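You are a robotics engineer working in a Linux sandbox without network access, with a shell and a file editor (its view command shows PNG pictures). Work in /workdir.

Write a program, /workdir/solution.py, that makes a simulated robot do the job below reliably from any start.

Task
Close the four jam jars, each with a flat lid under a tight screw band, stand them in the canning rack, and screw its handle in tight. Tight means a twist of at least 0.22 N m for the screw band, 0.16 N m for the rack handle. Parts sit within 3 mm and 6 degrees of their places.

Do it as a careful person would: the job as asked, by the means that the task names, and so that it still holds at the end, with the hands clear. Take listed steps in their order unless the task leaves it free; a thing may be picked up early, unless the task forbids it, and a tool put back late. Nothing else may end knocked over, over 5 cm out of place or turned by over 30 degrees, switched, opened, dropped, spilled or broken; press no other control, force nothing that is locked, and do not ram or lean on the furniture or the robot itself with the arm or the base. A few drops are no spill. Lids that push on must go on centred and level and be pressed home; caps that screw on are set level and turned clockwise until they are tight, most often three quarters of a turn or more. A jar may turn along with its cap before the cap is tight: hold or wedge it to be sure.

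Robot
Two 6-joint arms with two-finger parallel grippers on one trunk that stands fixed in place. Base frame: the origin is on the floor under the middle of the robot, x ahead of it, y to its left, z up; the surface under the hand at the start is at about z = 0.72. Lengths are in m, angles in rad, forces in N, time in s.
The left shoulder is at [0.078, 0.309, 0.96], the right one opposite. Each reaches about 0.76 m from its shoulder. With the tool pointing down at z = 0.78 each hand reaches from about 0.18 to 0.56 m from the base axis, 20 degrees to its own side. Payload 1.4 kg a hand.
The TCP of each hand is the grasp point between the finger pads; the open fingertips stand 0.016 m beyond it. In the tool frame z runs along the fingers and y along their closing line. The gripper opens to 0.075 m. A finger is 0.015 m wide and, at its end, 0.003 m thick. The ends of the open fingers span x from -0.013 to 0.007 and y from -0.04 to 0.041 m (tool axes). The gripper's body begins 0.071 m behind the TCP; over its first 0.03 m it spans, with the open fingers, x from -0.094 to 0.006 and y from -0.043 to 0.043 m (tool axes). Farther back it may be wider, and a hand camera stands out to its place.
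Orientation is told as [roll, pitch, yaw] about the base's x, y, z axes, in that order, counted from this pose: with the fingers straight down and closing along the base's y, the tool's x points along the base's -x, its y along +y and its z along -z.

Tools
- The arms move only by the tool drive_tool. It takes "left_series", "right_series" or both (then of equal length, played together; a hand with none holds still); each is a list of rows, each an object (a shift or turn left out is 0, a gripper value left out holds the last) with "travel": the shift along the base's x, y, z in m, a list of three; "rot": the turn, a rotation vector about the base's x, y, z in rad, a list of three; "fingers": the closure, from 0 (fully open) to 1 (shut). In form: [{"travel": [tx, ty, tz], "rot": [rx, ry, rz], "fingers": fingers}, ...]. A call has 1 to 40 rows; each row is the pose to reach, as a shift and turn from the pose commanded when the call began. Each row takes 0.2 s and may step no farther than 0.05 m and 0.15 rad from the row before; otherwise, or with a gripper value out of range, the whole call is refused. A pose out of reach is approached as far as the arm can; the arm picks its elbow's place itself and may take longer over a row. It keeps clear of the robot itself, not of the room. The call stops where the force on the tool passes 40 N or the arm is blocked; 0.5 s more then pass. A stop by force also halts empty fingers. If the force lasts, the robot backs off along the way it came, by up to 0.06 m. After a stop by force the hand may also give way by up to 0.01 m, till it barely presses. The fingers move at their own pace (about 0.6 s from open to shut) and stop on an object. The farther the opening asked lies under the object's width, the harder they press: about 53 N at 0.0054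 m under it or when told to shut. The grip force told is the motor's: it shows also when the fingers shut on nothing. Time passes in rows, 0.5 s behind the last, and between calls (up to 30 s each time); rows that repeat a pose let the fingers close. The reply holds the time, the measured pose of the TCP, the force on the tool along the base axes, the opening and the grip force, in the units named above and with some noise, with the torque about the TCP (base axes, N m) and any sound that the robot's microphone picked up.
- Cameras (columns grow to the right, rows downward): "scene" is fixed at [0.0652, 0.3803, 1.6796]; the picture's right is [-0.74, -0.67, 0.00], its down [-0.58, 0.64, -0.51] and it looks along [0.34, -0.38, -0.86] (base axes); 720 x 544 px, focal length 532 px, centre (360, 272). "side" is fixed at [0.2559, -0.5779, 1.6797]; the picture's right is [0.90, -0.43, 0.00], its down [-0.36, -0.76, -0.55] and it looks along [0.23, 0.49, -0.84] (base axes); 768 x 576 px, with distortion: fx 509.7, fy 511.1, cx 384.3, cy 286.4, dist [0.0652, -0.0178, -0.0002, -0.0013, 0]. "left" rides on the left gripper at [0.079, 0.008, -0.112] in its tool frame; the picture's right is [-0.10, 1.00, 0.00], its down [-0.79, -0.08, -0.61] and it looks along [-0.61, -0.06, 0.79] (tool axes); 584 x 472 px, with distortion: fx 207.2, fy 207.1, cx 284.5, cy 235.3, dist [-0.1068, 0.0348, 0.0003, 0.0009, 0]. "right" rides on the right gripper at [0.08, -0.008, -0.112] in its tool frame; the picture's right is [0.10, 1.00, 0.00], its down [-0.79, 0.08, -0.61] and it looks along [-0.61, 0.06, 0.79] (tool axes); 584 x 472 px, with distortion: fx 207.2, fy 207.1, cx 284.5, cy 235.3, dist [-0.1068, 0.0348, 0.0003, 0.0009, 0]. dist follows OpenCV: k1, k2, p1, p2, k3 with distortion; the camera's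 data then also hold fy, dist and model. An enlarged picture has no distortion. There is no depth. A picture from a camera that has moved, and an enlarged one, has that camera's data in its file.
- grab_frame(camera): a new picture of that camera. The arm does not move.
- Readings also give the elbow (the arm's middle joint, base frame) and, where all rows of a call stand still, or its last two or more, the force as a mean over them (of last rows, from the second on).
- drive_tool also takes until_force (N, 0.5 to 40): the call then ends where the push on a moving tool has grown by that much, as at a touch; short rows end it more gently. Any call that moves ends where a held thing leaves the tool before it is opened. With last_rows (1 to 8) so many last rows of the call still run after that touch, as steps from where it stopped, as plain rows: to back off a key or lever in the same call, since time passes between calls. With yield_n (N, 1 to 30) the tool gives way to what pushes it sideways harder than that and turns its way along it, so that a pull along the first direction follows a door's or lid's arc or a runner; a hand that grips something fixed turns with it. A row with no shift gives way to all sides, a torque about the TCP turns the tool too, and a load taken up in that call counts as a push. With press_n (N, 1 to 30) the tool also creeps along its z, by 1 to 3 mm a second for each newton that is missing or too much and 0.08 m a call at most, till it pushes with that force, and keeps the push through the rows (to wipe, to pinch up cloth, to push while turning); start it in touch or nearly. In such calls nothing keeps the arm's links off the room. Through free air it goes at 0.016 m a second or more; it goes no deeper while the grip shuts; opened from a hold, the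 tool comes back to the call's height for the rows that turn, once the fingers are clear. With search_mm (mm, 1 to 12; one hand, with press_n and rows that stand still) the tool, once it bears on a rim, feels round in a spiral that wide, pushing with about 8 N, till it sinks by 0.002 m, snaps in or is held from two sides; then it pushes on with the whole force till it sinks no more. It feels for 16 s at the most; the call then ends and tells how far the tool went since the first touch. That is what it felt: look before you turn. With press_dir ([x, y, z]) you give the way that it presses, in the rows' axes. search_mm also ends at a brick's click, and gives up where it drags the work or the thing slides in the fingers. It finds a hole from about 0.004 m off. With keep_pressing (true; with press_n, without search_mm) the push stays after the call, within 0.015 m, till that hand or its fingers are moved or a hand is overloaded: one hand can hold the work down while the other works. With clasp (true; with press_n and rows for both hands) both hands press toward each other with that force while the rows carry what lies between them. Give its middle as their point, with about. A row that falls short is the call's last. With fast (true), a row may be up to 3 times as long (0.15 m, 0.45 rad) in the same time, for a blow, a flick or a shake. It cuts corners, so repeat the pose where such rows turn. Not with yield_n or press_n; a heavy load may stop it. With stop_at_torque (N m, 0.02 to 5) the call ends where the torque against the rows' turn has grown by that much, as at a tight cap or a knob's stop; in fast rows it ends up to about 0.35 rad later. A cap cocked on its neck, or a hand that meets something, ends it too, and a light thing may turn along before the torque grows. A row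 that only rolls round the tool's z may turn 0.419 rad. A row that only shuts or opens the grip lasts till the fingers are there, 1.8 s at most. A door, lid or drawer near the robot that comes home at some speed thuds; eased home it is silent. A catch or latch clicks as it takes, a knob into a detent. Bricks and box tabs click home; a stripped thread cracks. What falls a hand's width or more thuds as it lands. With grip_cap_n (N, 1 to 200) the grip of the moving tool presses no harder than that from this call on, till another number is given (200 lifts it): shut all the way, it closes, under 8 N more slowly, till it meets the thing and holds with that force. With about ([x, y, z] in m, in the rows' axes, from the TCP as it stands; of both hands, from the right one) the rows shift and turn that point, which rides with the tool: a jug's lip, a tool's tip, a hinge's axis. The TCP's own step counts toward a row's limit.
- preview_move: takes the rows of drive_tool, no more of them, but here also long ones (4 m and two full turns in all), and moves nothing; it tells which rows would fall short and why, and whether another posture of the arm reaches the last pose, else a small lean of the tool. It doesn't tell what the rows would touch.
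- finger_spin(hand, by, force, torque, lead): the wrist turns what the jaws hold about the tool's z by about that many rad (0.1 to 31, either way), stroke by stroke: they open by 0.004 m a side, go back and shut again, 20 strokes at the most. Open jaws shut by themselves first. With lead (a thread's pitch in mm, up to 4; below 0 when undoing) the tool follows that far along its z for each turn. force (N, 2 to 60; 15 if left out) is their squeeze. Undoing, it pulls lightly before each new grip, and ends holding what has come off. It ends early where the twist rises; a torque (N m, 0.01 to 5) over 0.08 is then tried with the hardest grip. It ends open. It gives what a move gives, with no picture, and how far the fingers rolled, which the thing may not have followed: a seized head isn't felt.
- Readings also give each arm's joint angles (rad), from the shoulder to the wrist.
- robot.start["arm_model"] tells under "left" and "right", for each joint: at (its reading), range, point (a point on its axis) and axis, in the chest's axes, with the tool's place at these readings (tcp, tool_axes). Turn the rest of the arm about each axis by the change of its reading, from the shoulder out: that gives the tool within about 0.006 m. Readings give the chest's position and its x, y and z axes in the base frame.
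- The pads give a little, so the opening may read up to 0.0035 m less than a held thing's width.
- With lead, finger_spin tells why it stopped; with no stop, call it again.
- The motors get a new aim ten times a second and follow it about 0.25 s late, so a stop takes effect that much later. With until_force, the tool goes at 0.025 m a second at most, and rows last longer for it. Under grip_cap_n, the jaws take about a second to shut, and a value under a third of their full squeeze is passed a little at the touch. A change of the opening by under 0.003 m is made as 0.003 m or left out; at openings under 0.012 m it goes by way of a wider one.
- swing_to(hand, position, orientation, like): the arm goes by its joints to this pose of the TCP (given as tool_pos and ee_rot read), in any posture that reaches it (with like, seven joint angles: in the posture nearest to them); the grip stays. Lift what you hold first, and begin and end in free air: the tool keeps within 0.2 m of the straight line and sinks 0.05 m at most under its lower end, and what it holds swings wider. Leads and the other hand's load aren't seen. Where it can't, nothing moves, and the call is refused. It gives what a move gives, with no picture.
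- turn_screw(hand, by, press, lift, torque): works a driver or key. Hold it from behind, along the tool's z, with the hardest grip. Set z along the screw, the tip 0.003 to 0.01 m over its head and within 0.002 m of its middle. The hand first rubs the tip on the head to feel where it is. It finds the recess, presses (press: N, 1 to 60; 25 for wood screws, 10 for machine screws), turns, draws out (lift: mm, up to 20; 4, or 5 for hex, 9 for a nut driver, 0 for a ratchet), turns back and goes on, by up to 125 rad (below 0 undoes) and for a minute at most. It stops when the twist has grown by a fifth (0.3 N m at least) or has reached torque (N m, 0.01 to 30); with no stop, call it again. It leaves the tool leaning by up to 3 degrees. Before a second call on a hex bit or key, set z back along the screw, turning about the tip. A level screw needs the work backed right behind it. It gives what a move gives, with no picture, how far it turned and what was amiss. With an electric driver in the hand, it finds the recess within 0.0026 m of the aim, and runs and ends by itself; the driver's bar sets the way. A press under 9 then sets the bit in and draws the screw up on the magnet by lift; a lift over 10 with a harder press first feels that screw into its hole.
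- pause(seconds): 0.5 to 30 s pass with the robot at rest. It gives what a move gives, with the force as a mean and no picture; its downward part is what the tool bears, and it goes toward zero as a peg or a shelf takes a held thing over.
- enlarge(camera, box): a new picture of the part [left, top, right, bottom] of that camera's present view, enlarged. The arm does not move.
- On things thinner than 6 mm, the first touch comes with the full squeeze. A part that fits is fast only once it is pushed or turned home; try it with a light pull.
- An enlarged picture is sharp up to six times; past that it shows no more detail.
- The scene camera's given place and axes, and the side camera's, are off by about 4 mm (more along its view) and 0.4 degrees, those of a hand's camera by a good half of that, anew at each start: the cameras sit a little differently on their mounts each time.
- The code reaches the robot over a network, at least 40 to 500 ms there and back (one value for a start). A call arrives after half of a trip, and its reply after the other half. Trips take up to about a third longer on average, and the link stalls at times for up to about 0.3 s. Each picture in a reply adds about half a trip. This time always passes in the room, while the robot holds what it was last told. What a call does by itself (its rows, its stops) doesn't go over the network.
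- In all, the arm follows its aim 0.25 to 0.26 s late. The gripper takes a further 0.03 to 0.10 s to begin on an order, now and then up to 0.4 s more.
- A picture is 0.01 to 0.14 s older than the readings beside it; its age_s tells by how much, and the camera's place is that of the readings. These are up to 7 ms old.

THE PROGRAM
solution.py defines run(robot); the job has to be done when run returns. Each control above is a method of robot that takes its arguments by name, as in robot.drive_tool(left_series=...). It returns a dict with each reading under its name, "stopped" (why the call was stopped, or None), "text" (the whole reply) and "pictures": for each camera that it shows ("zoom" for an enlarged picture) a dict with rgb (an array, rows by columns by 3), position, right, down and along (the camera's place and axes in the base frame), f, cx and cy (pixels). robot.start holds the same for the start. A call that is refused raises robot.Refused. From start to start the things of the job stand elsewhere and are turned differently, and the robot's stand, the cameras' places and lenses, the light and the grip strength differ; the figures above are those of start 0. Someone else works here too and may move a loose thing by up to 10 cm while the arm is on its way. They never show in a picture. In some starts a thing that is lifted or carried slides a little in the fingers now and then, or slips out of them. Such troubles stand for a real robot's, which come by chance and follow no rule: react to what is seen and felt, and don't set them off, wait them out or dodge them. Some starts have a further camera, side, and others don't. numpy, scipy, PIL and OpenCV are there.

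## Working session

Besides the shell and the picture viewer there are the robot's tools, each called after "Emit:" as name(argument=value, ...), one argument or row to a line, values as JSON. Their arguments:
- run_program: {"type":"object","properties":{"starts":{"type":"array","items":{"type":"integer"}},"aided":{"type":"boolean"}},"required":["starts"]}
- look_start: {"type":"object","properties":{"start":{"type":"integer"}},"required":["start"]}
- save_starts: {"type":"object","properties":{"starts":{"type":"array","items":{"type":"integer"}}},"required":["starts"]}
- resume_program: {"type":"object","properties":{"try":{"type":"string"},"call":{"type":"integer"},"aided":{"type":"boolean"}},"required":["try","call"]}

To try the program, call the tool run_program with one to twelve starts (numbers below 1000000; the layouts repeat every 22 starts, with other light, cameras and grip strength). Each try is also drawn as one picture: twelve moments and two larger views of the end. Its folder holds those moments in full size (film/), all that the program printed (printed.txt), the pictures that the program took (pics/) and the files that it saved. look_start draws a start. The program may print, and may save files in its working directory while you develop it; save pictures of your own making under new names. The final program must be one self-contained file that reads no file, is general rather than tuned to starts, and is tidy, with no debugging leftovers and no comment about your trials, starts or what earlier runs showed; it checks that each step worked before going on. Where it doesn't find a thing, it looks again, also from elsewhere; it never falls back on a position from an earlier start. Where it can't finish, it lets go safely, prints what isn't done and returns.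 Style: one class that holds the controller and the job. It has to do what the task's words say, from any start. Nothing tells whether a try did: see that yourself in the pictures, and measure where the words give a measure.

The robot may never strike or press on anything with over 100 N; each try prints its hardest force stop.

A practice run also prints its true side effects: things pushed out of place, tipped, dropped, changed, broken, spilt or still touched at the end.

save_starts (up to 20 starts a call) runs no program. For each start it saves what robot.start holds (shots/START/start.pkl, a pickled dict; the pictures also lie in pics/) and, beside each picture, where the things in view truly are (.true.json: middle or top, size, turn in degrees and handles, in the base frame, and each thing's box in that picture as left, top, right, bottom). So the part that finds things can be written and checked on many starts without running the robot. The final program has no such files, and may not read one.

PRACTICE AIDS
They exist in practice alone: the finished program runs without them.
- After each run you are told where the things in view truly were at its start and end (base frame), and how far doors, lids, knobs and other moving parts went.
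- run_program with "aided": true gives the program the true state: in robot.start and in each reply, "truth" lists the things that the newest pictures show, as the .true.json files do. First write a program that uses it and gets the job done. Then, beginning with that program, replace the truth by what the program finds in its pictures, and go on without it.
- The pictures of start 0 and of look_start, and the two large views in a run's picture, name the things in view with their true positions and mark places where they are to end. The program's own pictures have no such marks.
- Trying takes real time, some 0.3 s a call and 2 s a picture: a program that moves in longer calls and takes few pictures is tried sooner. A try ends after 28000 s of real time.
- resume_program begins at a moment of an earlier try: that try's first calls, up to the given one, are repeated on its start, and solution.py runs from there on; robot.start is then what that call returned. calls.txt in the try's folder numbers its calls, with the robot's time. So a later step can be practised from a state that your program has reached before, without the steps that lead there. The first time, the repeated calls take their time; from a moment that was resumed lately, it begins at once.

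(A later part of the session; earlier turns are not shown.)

```bash
cd /workdir; ls; wc -l src/*.py; cat b.sh
```

```text
K.pkl
all.py
b.sh
body.pkl
cal.pkl
cand.pkl
ck_handle.pkl
ck_racked.pkl
data.pkl
dd.py
dev.py
ed.py
ex
fallen.pkl
fill.pkl
hl.sh
jars.pkl
jj.py
lab.pkl
lab.py
lab2.py
lg.py
lg2.py
lq.py
m0.pkl
m1.pkl
m1.txt
m2.txt
mock.py
mont.py
off.py
p1.py
p2.py
pics
pp.pkl
prof.py
runs
sh.py
shots
solution.py
src
src_c7
start0
state.pkl
t1.py
t10.py
t11.py
t12.py
t13.py
t14.py
t15.py
t16.py
t17.py
t18.py
t19.py
t2.py
t20.py
t21.py
t22.py
t23.py
t24.py
t25.py
t26.py
t27.py
t28.py
t29.py
t3.py
t30.py
t31.py
t32.py
t33.py
t34.py
t35.py
t36.py
t37.py
t38.py
t39.py
t4.py
t40.py
t41.py
t42.py
t43.py
t44.py
t45.py
t46.py
t47.py
t48.py
t49.py
t5.py
t50.py
t51.py
t52.py
t53.py
t54.py
t55.py
t56.py
t57.py
t58.py
t59.py
t6.py
t60.py
t61.py
t62.py
t63.py
t64.py
t65.py
t7.py
t8.py
t9.py
v
v007.pkl
vis.py
   78 src/a_geom.py
  245 src/b_see.py
   49 src/c_shapes.py
  233 src/d_arm.py
  229 src/e_world.py
  119 src/e_z_find.py
  136 src/f_ctl.py
   85 src/g_cal.py
   49 src/h_plan.py
  161 src/h_see.py
  264 src/i_pick.py
  276 src/j_job.py
 1924 total
#!/bin/bash
cd /workdir; cat src/*.py ex/base.py ex/$1.py > solution.py; python3 -c "import solution"
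```

```bash
cd /workdir; cat src/a_geom.py src/b_see.py
```

```text
"""Closes four jam jars, stands them in the canning rack and screws in the rack's handle."""
from collections import namedtuple
from contextlib import suppress
from copy import copy
from functools import partial
from operator import itemgetter

import cv2
import numpy as np
from scipy.optimize import least_squares
from scipy.spatial.transform import Rotation

UP = np.array([0.0, 0.0, 1.0])
TABLE_Z, RACK_Z, BOARD_Z = 0.72, 0.724, 0.736
first = itemgetter(0)


# ---------------------------------------------------------------- geometry

def unit(v):
    v = np.asarray(v, float)
    return v / np.maximum(np.linalg.norm(v, axis=-1, keepdims=True), 1e-12)


def dist(a, b=0.0):
    return float(np.linalg.norm(np.subtract(a, b)))


def rot(v):
    return Rotation.from_rotvec(np.reshape(v, (-1, 3))).as_matrix().reshape(np.shape(v) + (3,))


def rotvec(R):
    return Rotation.from_matrix(np.reshape(R, (-1, 3, 3))).as_rotvec().reshape(np.shape(R)[:-1])


def euler(order, *angles):
    angles = np.stack(np.broadcast_arrays(*angles), -1)
    return Rotation.from_euler(order, angles.reshape(-1, 3)).as_matrix().reshape(angles.shape + (3,))


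def heading(angle):
    return np.stack([np.cos(angle), np.sin(angle), np.zeros_like(angle)], -1)


def between(a, b):
    """The angle between two unit vectors."""
    return float(np.arccos(np.clip(np.dot(a, b), -1, 1)))


def align(a, b):
    """The shortest turn that takes unit vector a to unit vector b."""
    return rot(unit(np.cross(a, b) + 1e-9 * np.cross(a, [0.6, 0.8, 0.0])) * between(a, b))


def frame(p, R):
    """The 4 x 4 pose (or poses) with these places and axes."""
    p, R = np.asarray(p, float), np.asarray(R, float)
    T = np.zeros(np.broadcast_shapes(p.shape[:-1], R.shape[:-2]) + (4, 4))
    T[..., :3, :3], T[..., :3, 3], T[..., 3, 3] = R, p, 1
    return T


def inverse(T):
    return np.linalg.inv(T)


def carry(T, points):
    return np.asarray(points) @ T[:3, :3].T + T[:3, 3]


def shifted(T, shift):
    return frame(T[:3, 3] + shift, T[:3, :3])


def turned(T, turn, about):
    R = rot(turn)
    return frame(about + R @ (T[:3, 3] - about), R @ T[:3, :3])


# ---------------------------------------------------------------- seeing

class View:
    """A distortion-free picture, its camera's pose and its colour features."""

    def __init__(self, picture, pose=None):
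        self.pose = camera_pose(picture) if pose is None else pose
        self.f, self.middle = picture["f"], np.array([picture["cx"], picture["cy"]])
        self.logs = np.log(cv2.GaussianBlur(picture["rgb"].astype(np.float32), (0, 0), 0.7) + 10)
        self.size = np.array(self.logs.shape[1::-1])
        r, g, b = np.moveaxis(self.logs, -1, 0)
        red, gold = (r - g) - 0.5 * (g - b), (g - b) - 1.5 * (r - g)
        red, gold = (np.maximum(a - np.clip(np.median(a[::8, ::8]), -0.3, 0.4), 0) for a in (red, gold))
        self.features = np.dstack([np.log1p(3 * red), gold, b - r, (r + g + b) / 3])
        self.clear = np.zeros(self.logs.shape[:2], np.uint8)
        self.clear[2:-2, 2:-2] = 1

    @property
    def eye(self):
        return self.pose[:3, 3]

    def project(self, points):
        """The pixel places and depths of points."""
        local = (points - self.eye) @ self.pose[:3, :3]
        depth = np.maximum(local[..., 2], 1e-3)
        return self.middle + self.f * local[..., :2] / depth[..., None], depth

    def rays(self, pixels):
        flat = (np.asarray(pixels, float) - self.middle) / self.f
        return unit(np.concatenate([flat, np.ones_like(flat[..., :1])], -1) @ self.pose[:3, :3].T)

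    def shows(self, pixels):
        column, row = np.moveaxis(np.clip(pixels, 0, self.size - 1).astype(int), -1, 0)
        return self.clear[row, column] > 0

    def cover(self, points):
        """Leaves out what lies behind the convex body with these corners."""
        pixels, depths = self.project(points)
        if depths.min() > 0.01:
            cv2.fillConvexPoly(self.clear, cv2.convexHull(np.clip(pixels, -20000, 20000).astype(np.int32)), 0)

    def without(self, hulls):
        """A copy that leaves out what lies behind these convex bodies."""
        view = copy(self)
        view.clear = self.clear.copy()
        for hull in hulls:
            view.cover(hull)
        return view

    def read(self, image, pixels):
        grid = (pixels - 0.5).astype(np.float32).reshape(-1, pixels.shape[-2], 2)
        values = cv2.remap(image, grid, None, cv2.INTER_LINEAR, borderMode=cv2.BORDER_REPLICATE)
        return values.reshape(pixels.shape[:-1] + (-1,))


def camera_pose(picture):
    axes = np.column_stack([picture["right"], picture["down"], picture["along"]])
    return frame(picture["position"], Rotation.from_matrix(axes).as_matrix())


def cue(red=0.0, gold=0.0, grey=0.0, light=0.0, any_step=0.0):
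    """Weights that make the step in the features across an edge (inside less outside) about 1."""
    return np.array([red, gold, grey, light, any_step])


def sharpness(inside, outside):
    """How unlike two colours are, from 0 to 1."""
    step = np.linalg.norm(inside - outside, axis=-1)
    return step / (step + 0.25)


class Shape:
    """A round part: the outline of a stack of cylinders and the circles on their faces.

    cylinders: (radius, bottom, top, cue); circles: (radius, height, cue, weight);
    glass: cylinders that hide nothing, as (radius, bottom, top, cue, weight); jam: points within red jam.
    """

    enough = 0.7

    def __init__(self, cylinders, circles=(), glass=(), jam=(), pitch=0.004):
        self.solids, self.jam = np.array([c[:3] for c in cylinders]), jam
        rows = []
        for r, low, high, colour, weight in [(*c, 1.0) for c in cylinders if c[3] is not None] + list(glass):
            rows += [(r, h, a, 0, 1, (low + high) / 2, weight, *colour)
                     for h in (low, high) for a in self.spread(r, pitch)]
            count = int((high - low) / pitch)
            rows += [(r, h, 0, side, 1, h, weight, *colour) for side in (-1, 1)
                     for h in low + (np.arange(count) + 0.5) * (high - low) / max(count, 1)]
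        for r, h, colour, weight in circles:
            rows += [(r, h, a, 0, 0, h, weight, *colour) for a in self.spread(r, pitch)]
        rows = np.array(rows)
        self.r, self.h, self.angle, self.side, self.outline, self.core, self.weight = rows.T[:7]
        self.cues = rows[:, 7:]

    @staticmethod
    def spread(radius, pitch):
        count = max(8, int(2 * np.pi * radius / pitch))
        return (np.arange(count) + 0.5) * 2 * np.pi / count

    def edges(self, places, turns, eye):
        """For each pose: edge points, their outward directions across the line of sight, weights."""
        axis = turns[:, :, 2]
        height = np.sum((eye - places) * axis, -1, keepdims=True)
        radial = eye - places - height * axis
        reach = np.linalg.norm(radial, axis=-1, keepdims=True) + 1e-9
        near = unit(radial + 1e-9 * turns[:, :, 0])
        angle = self.angle + self.side * np.arccos(np.minimum(self.r / reach, 1))
        cos, sin = np.cos(angle), np.sin(angle)
        local = np.stack([self.r * cos, self.r * sin, self.h + 0 * cos], -1)
        sight = np.stack([reach, 0 * reach, height], -1) - local
        along = np.where(self.side[:, None] == 0, np.stack([-sin, cos, 0 * cos], -1), UP)
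        out = unit(np.cross(sight, along))
        out *= np.sign(np.sum(out * (local - self.core[:, None] * UP), -1, keepdims=True))
        weight = self.weight * ((self.side == 0) | (reach > self.r)) * ~self.hidden(local, sight)
        weight = weight * np.linalg.norm(np.cross(unit(sight), along), axis=-1)
        axes = np.stack([near, np.cross(axis, near), axis], 1)
        return places[:, None] + local @ axes, out @ axes, weight

    def hidden(self, local, sight):
        hidden = np.zeros(local.shape[:-1], bool)
        rise = np.where(np.abs(sight[..., 2]) < 1e-9, 1e-9, sight[..., 2])
        flat, run = local[..., :2], sight[..., :2]
        nearest = -np.sum(flat * run, -1) / (np.sum(run * run, -1) + 1e-12)
        for r, low, high in self.solids:
            a, b = (low + 1e-4 - local[..., 2]) / rise, (high - 1e-4 - local[..., 2]) / rise
            start, end = np.minimum(a, b), np.maximum(a, b)
            start = np.where(self.outline > 0, start, np.maximum(start, 0))
            gap = np.linalg.norm(flat + run * np.clip(nearest, start, end)[..., None], axis=-1)
            hidden |= (start < end) & (gap < r - 5e-5)
        return hidden


class Pattern:
    """Edges that are fixed on a thing, given as outlines with the direction of their outside."""

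    jam = ()

    def __init__(self, starts, ends, outs, colour, count=1, enough=0.7):
        starts, ends, self.enough = np.array(starts), np.array(ends), enough
        shares = (np.arange(count) + 0.5)[:, None, None] / count
        self.points = (starts + shares * (ends - starts)).reshape(-1, 3)
        self.alongs, self.outs = np.tile(ends - starts, (count, 1)), np.tile(outs, (count, 1))
        self.cues = np.tile(colour, (len(self.points), 1))

    def edges(self, places, turns, eye):
        axes = turns.transpose(0, 2, 1)
        points = places[:, None] + self.points @ axes
        out = unit(np.cross(eye - points, self.alongs @ axes))
        out *= np.sign(np.sum(out * (self.outs @ axes), -1, keepdims=True))
        return points, out, np.ones(points.shape[:2])


def contrast(shape, places, turns, view, width):
    """How plainly the edges of each pose show (up to 1), and which share of them is in view."""
    points, out, weight = shape.edges(places, turns, view.eye)
    inner, outer = view.project(points - width * out)[0], view.project(points + width * out)[0]
    step = np.sum((view.read(view.features, inner) - view.read(view.features, outer)) * shape.cues[:, :4], -1)
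    if shape.cues[:, 4].any():
        along = (outer - inner)[..., ::-1] * [0.5, -0.5]
        samples = [view.read(view.logs, pixels) for pixels in (inner, outer, inner - along, inner + along)]
        step += shape.cues[:, 4] * (sharpness(*samples[:2]) - sharpness(*samples[2:]))
    seen = weight * view.shows(inner) * view.shows(outer)
    total = seen.sum(-1) + 1e-9
    score = np.sum(seen * np.clip(step, -0.5, 1), -1) / total
    if len(shape.jam):
        pixels = view.project(places[:, None] + shape.jam @ turns.transpose(0, 2, 1))[0]
        red, shown = np.minimum(view.read(view.features, pixels)[..., :2] / [0.6, 0.2], 1) @ [1, -2], view.shows(pixels)
        score *= np.clip((np.sum(red * shown, -1) + 0.5) / (0.45 * shown.sum(-1) + 0.5), 0, 1)
    return score, total / np.maximum(weight.sum(-1), 20)


def edge_equations(shape, pose, view, width):
    """Normal equations for the shift and turn that bring the shape's edges onto those seen."""
    points, out, weight = (a[0] for a in shape.edges(pose[None, :3, 3], pose[None, :3, :3], view.eye))
    keep = weight >= min(weight.max(), 1e-9)
    points, out, weight, cues = points[keep], out[keep], weight[keep], shape.cues[keep]
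    width = max(width, 2.5 * dist(pose[:3, 3], view.eye) / view.f)
    offsets = np.linspace(-1.6, 1.6, 17) * width
    pixels = view.project(points[:, None] + offsets[:, None] * out[:, None])[0]
    level = np.sum(view.read(view.features, pixels) * cues[:, None, :4], -1)
    logs = view.read(view.logs, pixels)
    colours = np.exp(logs)
    drop = np.maximum(level[:, :-2] - level[:, 2:] + cues[:, 4:] * sharpness(logs[:, :-2], logs[:, 2:]), 0)
    drop *= np.exp(-0.5 * (offsets[1:-1] / width) ** 2)
    mass = drop * np.linalg.norm(colours[:, :-2] - colours[:, 2:], axis=-1) + 1e-9
    mass /= mass.sum(1, keepdims=True)
    miss = mass @ offsets[1:-1]
    spread = mass @ offsets[1:-1] ** 2 - miss ** 2
    weight = weight * view.shows(pixels).all(1) * np.clip(2.5 * drop.max(1), 0, 1) ** 2
    weight = weight / (1 + (miss / (0.5 * width)) ** 2) / (spread + (0.3 * width) ** 2)
    rows = np.hstack([out, np.cross(points - pose[:3, 3], out)])
    return rows.T @ (weight[:, None] * rows), rows.T @ (weight * miss)


def fit(shape, pose, views, prior, slack, widths=(0.003, 0.002, 0.001, 0.0005)):
    """Draws a pose onto the edges in the views; slack is how far it may stray from the prior."""
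    stiffness = np.diag(1 / np.square(slack))
    for width in np.repeat(widths, 3):
        normal = stiffness.copy()
        pull = stiffness @ np.r_[prior[:3, 3] - pose[:3, 3], rotvec(prior[:3, :3] @ pose[:3, :3].T)]
        for view in views:
            A, b = edge_equations(shape, pose, view, width)
            normal, pull = normal + A, pull + b
        step = np.linalg.solve(normal, pull)
        pose = frame(pose[:3, 3] + step[:3], rot(step[3:]) @ pose[:3, :3])
    return pose


def judge(shape, pose, views):
    """The contrast of one pose, as a mean over the views by how much of it each shows.

    As cameras disagree a little, each of several views may shift the pose by a few millimetres.
    """
    found = []
    for view in views:
        own = fit(shape, pose, [view], pose, [0.0004] * 3 + [1e-3] * 3, (0.002, 0.0007)) if len(views) > 1 else pose
        width = max(0.001, 1.5 * dist(pose[:3, 3], view.eye) / view.f)
        found.append(contrast(shape, own[None, :3, 3], own[None, :3, :3], view, width))
    score, share = np.array(found)[..., 0].T
    return float(score @ share / max(share.sum(), shape.enough))


def scatter(pose, slack, count):
    """Poses drawn at random round one."""
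    noise = np.random.default_rng(count).uniform(-1, 1, (count, 6)) * slack
    noise[0] = 0
    return pose[:3, 3] + noise[:, :3], rot(noise[:, 3:]) @ pose[:3, :3]


def search(shape, places, turns, views, slack, width=0.003, tries=4, stay=0.0):
    """Refines the most promising of many poses; gives the best one and its contrast.

    With stay, the first pose is expected: each metre away from it counts as so much less contrast.
    """
    scores = np.where(np.arange(len(places)), 0, stay)
    for view in views:
        score, share = contrast(shape, places, turns, view, width)
        scores = scores + score * np.minimum(1, share / shape.enough)
    starts = [frame(places[i], turns[i]) for i in np.argsort(-scores)[:tries]]
    poses = [fit(shape, start, views, start, slack, np.geomspace(width, 0.0005, 4)) for start in starts]
    found = [(pose, judge(shape, pose, views)) for pose in poses]
    return max(found, key=lambda item: item[1] - stay * dist(item[0][:3, 3], places[0]))
```

```bash
cd /workdir; cat src/c_shapes.py src/d_arm.py
```

```text
JAM, BRASS, STEEL = cue(red=1.0, gold=1.5, light=-0.7, any_step=0.8), cue(gold=1.8), cue(grey=2.5)
HOLE, KNOB, EDGE = cue(grey=-0.8, light=-0.6), cue(grey=1.4, light=-0.45), cue(any_step=1.0)
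METAL, OPENING, BLACK = 0.6 * STEEL + EDGE, 0.5 * HOLE + EDGE, cue(grey=0.7, light=-0.7) + EDGE / 2
JAM_BODY = [(0.0256, -0.027, 0.0148, JAM), (0.0235, 0.0148, 0.0172, None), (0.0214, 0.0172, 0.025, JAM)]
GLASS = (0.0277, -0.031, 0.0155, cue(red=0.4, light=-0.6) + EDGE, 0.4)
FILLING = 0.02 * heading(2.4 * np.arange(40)) + np.linspace(-0.023, 0.012, 40)[:, None] * UP
JAR = Shape(JAM_BODY, [(0.0256, -0.027, 2 * EDGE, 1.0), (0.0215, 0.025, cue(red=0.6) + 1.6 * EDGE, 1.5),
                       (0.024, 0.033, 2.5 * EDGE, 1.0)], [GLASS], FILLING)
BANDED_JAR = Shape([*JAM_BODY, (0.028, 0.023, 0.037, METAL)], [(0.0209, 0.037, OPENING, 1.0)], [GLASS], FILLING)
LID = Shape([(0.02465, 0.0, 0.0007, None)], [(0.0206, 0.002, EDGE, 0.7), (0.01905, 0.0007, EDGE, 0.7)],
            [(0.02465, 0.0007, 0.002, BRASS + 0.7 * EDGE, 1.0)], pitch=0.003)
BAND = Shape([(0.0275, -0.007, 0.007, None)], [(0.02666, 0.007, METAL, 0.7), (0.0209, 0.007, OPENING, 1.0)],
             pitch=0.003)
HANDLE = Shape([(0.0077, -0.051, -0.036, METAL), (0.0038, -0.036, 0.025, METAL), (0.0149, 0.029, 0.045, BLACK),
                (0.011, 0.045, 0.051, BLACK)], pitch=0.003)
PLATE = Shape([(0.098, -0.004, 0.0, STEEL)], pitch=0.012)
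HOLE_PLACES = np.vstack([r * heading(np.arange(n) * 2 * np.pi / n)
                         for r, n in ((0.026, 8), (0.046, 16), (0.066, 20), (0.085, 28))])
HOLE_RIM = np.tile(heading(np.arange(6) * np.pi / 3), (len(HOLE_PLACES), 1))
HOLE_EDGES = np.repeat(HOLE_PLACES, 6, 0) + 0.003 * HOLE_RIM
HOLES = Pattern(HOLE_EDGES - 1e-4 * np.cross(UP, HOLE_RIM), HOLE_EDGES + 1e-4 * np.cross(UP, HOLE_RIM),
                HOLE_RIM, cue(light=-0.9), enough=0.15)
BOARD_HALF, SIDES = np.array([0.14, 0.135, 0.008]), heading(np.arange(4) * np.pi / 2)


def board_outline(near_sides, colour):
    """The edges of a board's top, and the lower edges of those sides that face the camera."""
    outs = np.vstack([SIDES, near_sides])
    middles = outs + np.where(np.arange(len(outs)) < 4, 1, -1)[:, None] * UP
    return Pattern(*((middles + 0.9 * end * np.cross(UP, outs)) * BOARD_HALF for end in (-1, 1)), outs, colour, 12)


def finger_outline(gap):
    """The edges of both fingertips as the hand's own camera sees them, in the tool's frame."""
    line = np.array([(-17.5, 0, 3), (-4, 0, 15), (6, 0, 15), (6, 2.5, 15), (6, 4.7, 3), (6, 7, -10)]) / 1000
    line[:, 1] += gap / 2
    outs = np.array([(0, -1, 0), (0, -1, 0), (0, 0, 1), (0, 1, 0), (0, 1, 0)])
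    starts, ends, outs = (np.vstack([a, a * [1, -1, 1]]) for a in (line[:-1], line[1:], outs))
    return Pattern(starts, ends, outs, KNOB, count=8)


def fit_rack(views, guess, shift, turn, yaw):
    """The rack's pose near a guess: first by its plate's rim, then by the pattern of its holes."""
    slack = np.array([shift, shift, shift, turn, turn, 1e-4])
    pose, _ = search(PLATE, *scatter(guess, slack, 800), views, slack, width=0.008, tries=2)
    fine = [0.002, 0.002, 0.001, 0.01, 0.01, yaw]
    return search(HOLES, *scatter(pose, fine, 300), views, slack + [0, 0, 0, 0, 0, 0.05], tries=2)


# ---------------------------------------------------------------- the arms

OPEN = 0.075
DOWN = np.diag([-1.0, 1.0, -1.0])
UPPER_ARM, FOREARM, FOREARM_BEND, WRIST = 0.264, 0.25224, 0.2402, 0.074
WRIST_TO_TCP = np.array([0.044, 0.0, 0.1662])
JOINT_RANGE = np.array([[-1.4, 1.4], [-1.536, 2.059], [0.4, 3.054], [-1.536, 1.536], [0.035, 3.107],
                        [-2.059, 2.059]])
JOINT_DRAG = np.radians([0.15, 0.8, 0.3, 0.45, 0.4, 0.2])
JOINT_STIFFNESS = np.array([80.0, 80.0, 80.0, 10.0, 10.0, 10.0])
CREEPING = np.array([0, 0, 0, 1, 1, 1])
JOINT_PLAY = np.radians([0.14, 0.05, 0.01, 0.01, 0.07, 0.05])
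# the robot's own beam, trunk and arm posts: how far they reach to the front, the sides and the top
ROBOT_BODY = ((0.178, 0.5, 0.86), (0.165, 0.13, 2.0), (0.125, 0.37, 1.1))


def closure(gap):
    return float(np.clip(1 - gap / OPEN, 0, 1))


def hand_turn(bearing, tilt, spin=0.0):
    """The hand's axes when it points down, spun about itself and then tilted toward a bearing."""
    return euler("ZYZ", bearing, -tilt, spin) @ DOWN


def hand_balls(gap):
    """Balls (x, y, z, radius) that fill the fingers, the palm, the wrist and the camera."""
    rungs = ((14.5, -3.5, 3), (8, -11, 4), (0, -19, 5.5), (-10, -28, 7), (-20, -37, 10), (-33, -60, 16),
             (-46, -84, 22))
    balls = [(x, side * (500 * gap + thick / 2), z, thick / 2) for z, back, thick in rungs
             for x in np.linspace(back, 6 - thick / 2, 3) for side in (-1, 1)]
    balls += [(x, y, -63, 12) for x in (-83, -44, -5) for y in (-45, -15, 15, 45)]
    balls += [(-44, 0, -100, 30), (-44, 0, -135, 30), (-44, 0, -166, 40), (45, 0, -115, 12), (88, 0, -119, 17)]
    return np.array(balls) / 1000


def box(*spans):
    return np.stack(np.meshgrid(*spans), -1).reshape(-1, 3)


def hand_hulls(gap):
    """The corners of the two fingers, the palm, the wrist and the camera's bracket."""
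    finger = np.vstack([box((back, 7.5), (-0.7, thick), z)
                        for z, back, thick in ((17, -6, 4), (-20, -44, 11), (-46, -96, 24))]) + [0, 500 * gap, 0]
    return [hull / 1000 for hull in (finger, finger * [1, -1, 1], box((-96, 7), (-66, 66), (-50, -75)),
                                     box((-80, -8), (-40, 40), (-75, -210)), box((-10, 110), (-28, 28), (-95, -145)))]


class Arm:
    """One arm's kinematics, and how its true pose differs from what its motors tell.

    The errors are the joints' zero points, the shoulder's place and lean, the camera's place
    and lean on the hand, and the links' sag; they are estimated from sightings of the rack.
    """

    USUAL = np.r_[np.zeros(9), np.radians([0, -1, 0]), np.zeros(6), np.radians([0.4, 0.5, -0.2, 0.2, 0.5, 0.45])]
    DOUBT = np.r_[np.radians([1.5, 1, 1, 3, 2.5, 3]), 0.015, 0.012, 0.004, np.radians([0.25, 0.3, 0.1]),
                  0.003, 0.002, 0.003, np.radians([0.2] * 3), np.radians([0.1, 0.4, 0.4, 0.1, 0.15, 0.1])]

    extent = 0.2

    def __init__(self, name, side):
        self.name, self.side = name, side
        self.shoulder = np.array([0.06, 0.3 * side, 0.96])
        self.usual, self.doubt, self.errors = self.USUAL.copy(), self.DOUBT.copy(), self.USUAL.copy()
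        self.sightings, self.ready = [], False
        self.joints, self.play, self.gap = None, np.zeros(6), OPEN
        self.command, self.bend, self.straining, self.unsure = None, np.zeros(6), False, np.full(6, 0.5)
        self.held, self.pinch, self.grip = None, None, None

    def forward(self, q):
        """The pose that the readings tell at joint angles q."""
        swing, shoulder, elbow, wrist, tip, roll = np.moveaxis(q, -1, 0)
        forearm, lean = shoulder + elbow - FOREARM_BEND, np.pi - shoulder - elbow - wrist
        out = 0.02 + UPPER_ARM * np.sin(shoulder) + FOREARM * np.sin(forearm) + WRIST * np.sin(lean)
        up = UPPER_ARM * np.cos(shoulder) + FOREARM * np.cos(forearm) - WRIST * np.cos(lean)
        R = euler("ZYX", -self.side * swing, -lean, self.side * (tip - np.pi / 2))
        R = R @ rot(self.side * roll[..., None] * UP) @ DOWN
        wrist_place = out[..., None] * heading(-self.side * swing) + up[..., None] * UP
        return frame(self.shoulder + wrist_place + R @ WRIST_TO_TCP, R)

    def backward(self, T):
        """The joint angles at which the readings tell pose T; the elbow is straight if it is too far."""
        x, z = T[..., :3, 0], T[..., :3, 2]
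        wrist_place = T[..., :3, 3] - T[..., :3, :3] @ WRIST_TO_TCP - self.shoulder
        bearing = np.arctan2(wrist_place[..., 1], wrist_place[..., 0])
        outward, across = heading(bearing), heading(bearing + np.pi / 2)
        aside = np.sum(z * across, -1)
        link = unit(z - aside[..., None] * across)
        joint = wrist_place - WRIST * link
        out, up = np.sum(joint * outward, -1) - 0.02, joint[..., 2]
        bend = np.arccos(np.clip((out ** 2 + up ** 2 - UPPER_ARM ** 2 - FOREARM ** 2)
                                 / (2 * UPPER_ARM * FOREARM), -1, 1))
        shoulder = np.arctan2(out, up) - np.arctan2(FOREARM * np.sin(bend), UPPER_ARM + FOREARM * np.cos(bend))
        lean = np.arctan2(np.sum(link * outward, -1), -link[..., 2])
        pivot = np.cross(link, across)
        roll = np.arctan2(np.sum(x * np.cross(z, pivot), -1), -np.sum(x * pivot, -1))
        elbow = bend + FOREARM_BEND
        return np.stack([-self.side * bearing, shoulder, elbow, np.pi - lean - shoulder - elbow,
                         np.pi / 2 + self.side * np.arcsin(np.clip(aside, -1, 1)), self.side * roll], -1)

    def joint_errors(self, q, errors):
        _, shoulder, elbow, wrist, tip, _ = np.moveaxis(q, -1, 0)
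        forearm, lean = np.sin(shoulder + elbow - FOREARM_BEND), np.sin(shoulder + elbow + wrist)
        k, zero = errors[18:], 0 * lean
        return errors[:6] + np.stack([zero, k[0] * np.sin(shoulder) + k[1] * forearm,
                                      k[2] * forearm + k[3] * lean, k[4] * lean, k[5] * np.cos(tip), zero], -1)

    def base(self, errors):
        R = rot(errors[9:12])
        return frame(errors[6:9] + self.shoulder - R @ self.shoulder, R)

    def pose_at(self, q, errors=None):
        """The hand's true pose at joint readings q."""
        errors = self.errors if errors is None else errors
        return self.base(errors) @ self.forward(q + self.joint_errors(q, errors))

    def joints_for(self, T):
        """The joint readings at which the hand truly has pose T."""
        q = self.backward(inverse(self.base(self.errors)) @ T)
        return q - self.joint_errors(q - self.errors[:6], self.errors)

    def mount(self, errors=None):
        errors = self.errors if errors is None else errors
        return frame(errors[12:15], rot(errors[15:18]))

    @staticmethod
    def room(q):
        """How far joint angles stay from the nearest end of their ranges."""
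        return np.minimum(q - JOINT_RANGE[:, 0], JOINT_RANGE[:, 1] - q).min(-1)

    @staticmethod
    def steadiness(q):
        """How finely the hand can be placed, up to 1: an arm that is nearly straight moves in jerks."""
        return np.clip((q[..., 2] - 0.35) / 0.75, 0, 1) ** 2

    def body_room(self, q):
        """How far the hand stays from the robot's own body at these joint angles."""
        poses, balls = self.forward(q), hand_balls(OPEN)
        x, y, z = (poses[..., k, 3:] + poses[..., k, :3] @ balls[:, :3].T for k in range(3))
        outside = np.min([np.max([x - front, np.abs(y) - side, z - top], 0) for front, side, top in ROBOT_BODY], 0)
        return (outside - balls[:, 3]).min(-1)

    def feasible(self, path):
        """As much of a path of joint angles as the arm can follow from where it is."""
        able = np.cumprod((self.room(path) > 0.04) & (self.body_room(path) > -0.005)) > 0
        return path[able] if able.any() else self.joints[None]

    @property
    def pose(self):
        return self.pose_at(self.joints + self.play)

    @property
    def place(self):
        return self.pose[:3, 3]

    @property
    def load(self):
        """The weight of what the hand holds."""
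        return 1.9 if self.held and self.held.kind == "jar" else 0.0

    def distance(self, points):
        """How far points lie outside the hand."""
        balls = hand_balls(self.gap)
        local = carry(inverse(self.pose), points)
        squares = np.sum(local ** 2, -1)[..., None] - 2 * local @ balls[:, :3].T + np.sum(balls[:, :3] ** 2, 1)
        return (np.sqrt(np.abs(squares)) - balls[:, 3]).min(-1)

    def hulls(self):
        """The corners of the convex pieces of the hand and then of the links."""
        swing, shoulder, elbow = self.joints[:3]
        angles = np.array([np.pi / 2, shoulder, shoulder + elbow - FOREARM_BEND])[:, None]
        links = np.sin(angles) * heading(-self.side * swing) + np.cos(angles) * UP
        joints = self.shoulder + np.cumsum(links * [[0.02], [UPPER_ARM], [FOREARM]], 0)
        joints = np.vstack([joints, carry(self.pose, -WRIST_TO_TCP)])[:, None] + box(*[(-0.045, 0.045)] * 3)
        return [carry(self.pose, hull) for hull in hand_hulls(self.gap)] + list(np.hstack([joints[:-1], joints[1:]]))

    def bearing(self, place):
        return float(np.arctan2(place[1] - self.shoulder[1], place[0] - self.shoulder[0]))

    def read(self, reply):
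        """Takes on the readings; the tool's place, which is told more finely, sharpens the joint angles."""
        joints = np.delete(reply[self.name + "_joint angles"], 2)
        places = self.forward(joints + 1e-4 * np.eye(7, 6))[:, :3, 3]
        slopes = (places[:6] - places[6]) / 1e-4
        joints += slopes @ np.linalg.solve(slopes.T @ slopes + 0.02 * np.eye(3), reply[self.name + "_tool_pos"] - places[6])
        if self.joints is not None:
            self.play = np.clip(self.play - (joints - self.joints), -JOINT_PLAY, JOINT_PLAY)
        self.joints, self.gap = joints, reply[self.name + "_finger_gap"]
        self.force = np.array(reply[self.name + "_ft_force"])
        self.torque = np.array(reply[self.name + "_ft_torque"])

    def leads(self, path):
        """How far the command has to be ahead along a path of joint angles to make up for friction."""
        lead, leads = np.clip(self.command - self.joints - self.bend, -2 * JOINT_DRAG, 2 * JOINT_DRAG), []
        for step in np.diff(path, axis=0, prepend=[self.joints]):
            way = np.sign(step)
            lead = lead + way * np.clip(JOINT_DRAG - way * lead, 0, 8 * np.abs(step))
            leads.append(lead)
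        return np.array(leads)

    def bends(self, q, push, twist):
        """How far the command has to be ahead of the soft joints to push down and to twist what is held."""
        if not push and not twist:
            return np.zeros_like(q)
        poses = self.pose_at(q[..., None, :] + 1e-4 * np.eye(7, 6))
        heights = poses[..., 2, :] @ [0, 0, 0.01, 1]
        work = push * (heights[..., 6:] - heights[..., :6])
        if twist:
            turns = rotvec(poses[..., 6:, :3, :3].swapaxes(-1, -2) @ poses[..., :6, :3, :3])
            work = work - twist * turns @ self.grip[:3, 2]
        return work / 1e-4 / JOINT_STIFFNESS

    def trim(self, sliding, lead):
        """Corrects the tracked command after a free move: on average the joints rest a lead behind it."""
        self.command = self.command + sliding * self.unsure * (self.joints + lead - self.command)
        self.unsure = np.where(sliding, np.maximum(self.unsure / (1 + self.unsure), 0.08), self.unsure)

    def calibrate(self):
        """Fits the errors to the sightings; gives how far each of them is then still off."""
        joints, seen, truly = (np.array(a) for a in zip(*self.sightings))

        def misses(errors):
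            found = self.pose_at(joints, errors) @ self.mount(errors) @ seen
            turn = rotvec(found[:, :3, :3] @ truly[:, :3, :3].transpose(0, 2, 1))
            return np.hstack([(found[:, :3, 3] - truly[:, :3, 3]) / 0.0006, turn / np.radians(0.1)])

        best = least_squares(lambda x: np.r_[misses(self.usual + x * self.doubt).ravel(), x],
                             (self.errors - self.usual) / self.doubt)
        self.errors = self.usual + best.x * self.doubt
        return np.abs(misses(self.errors)).max(1)
```

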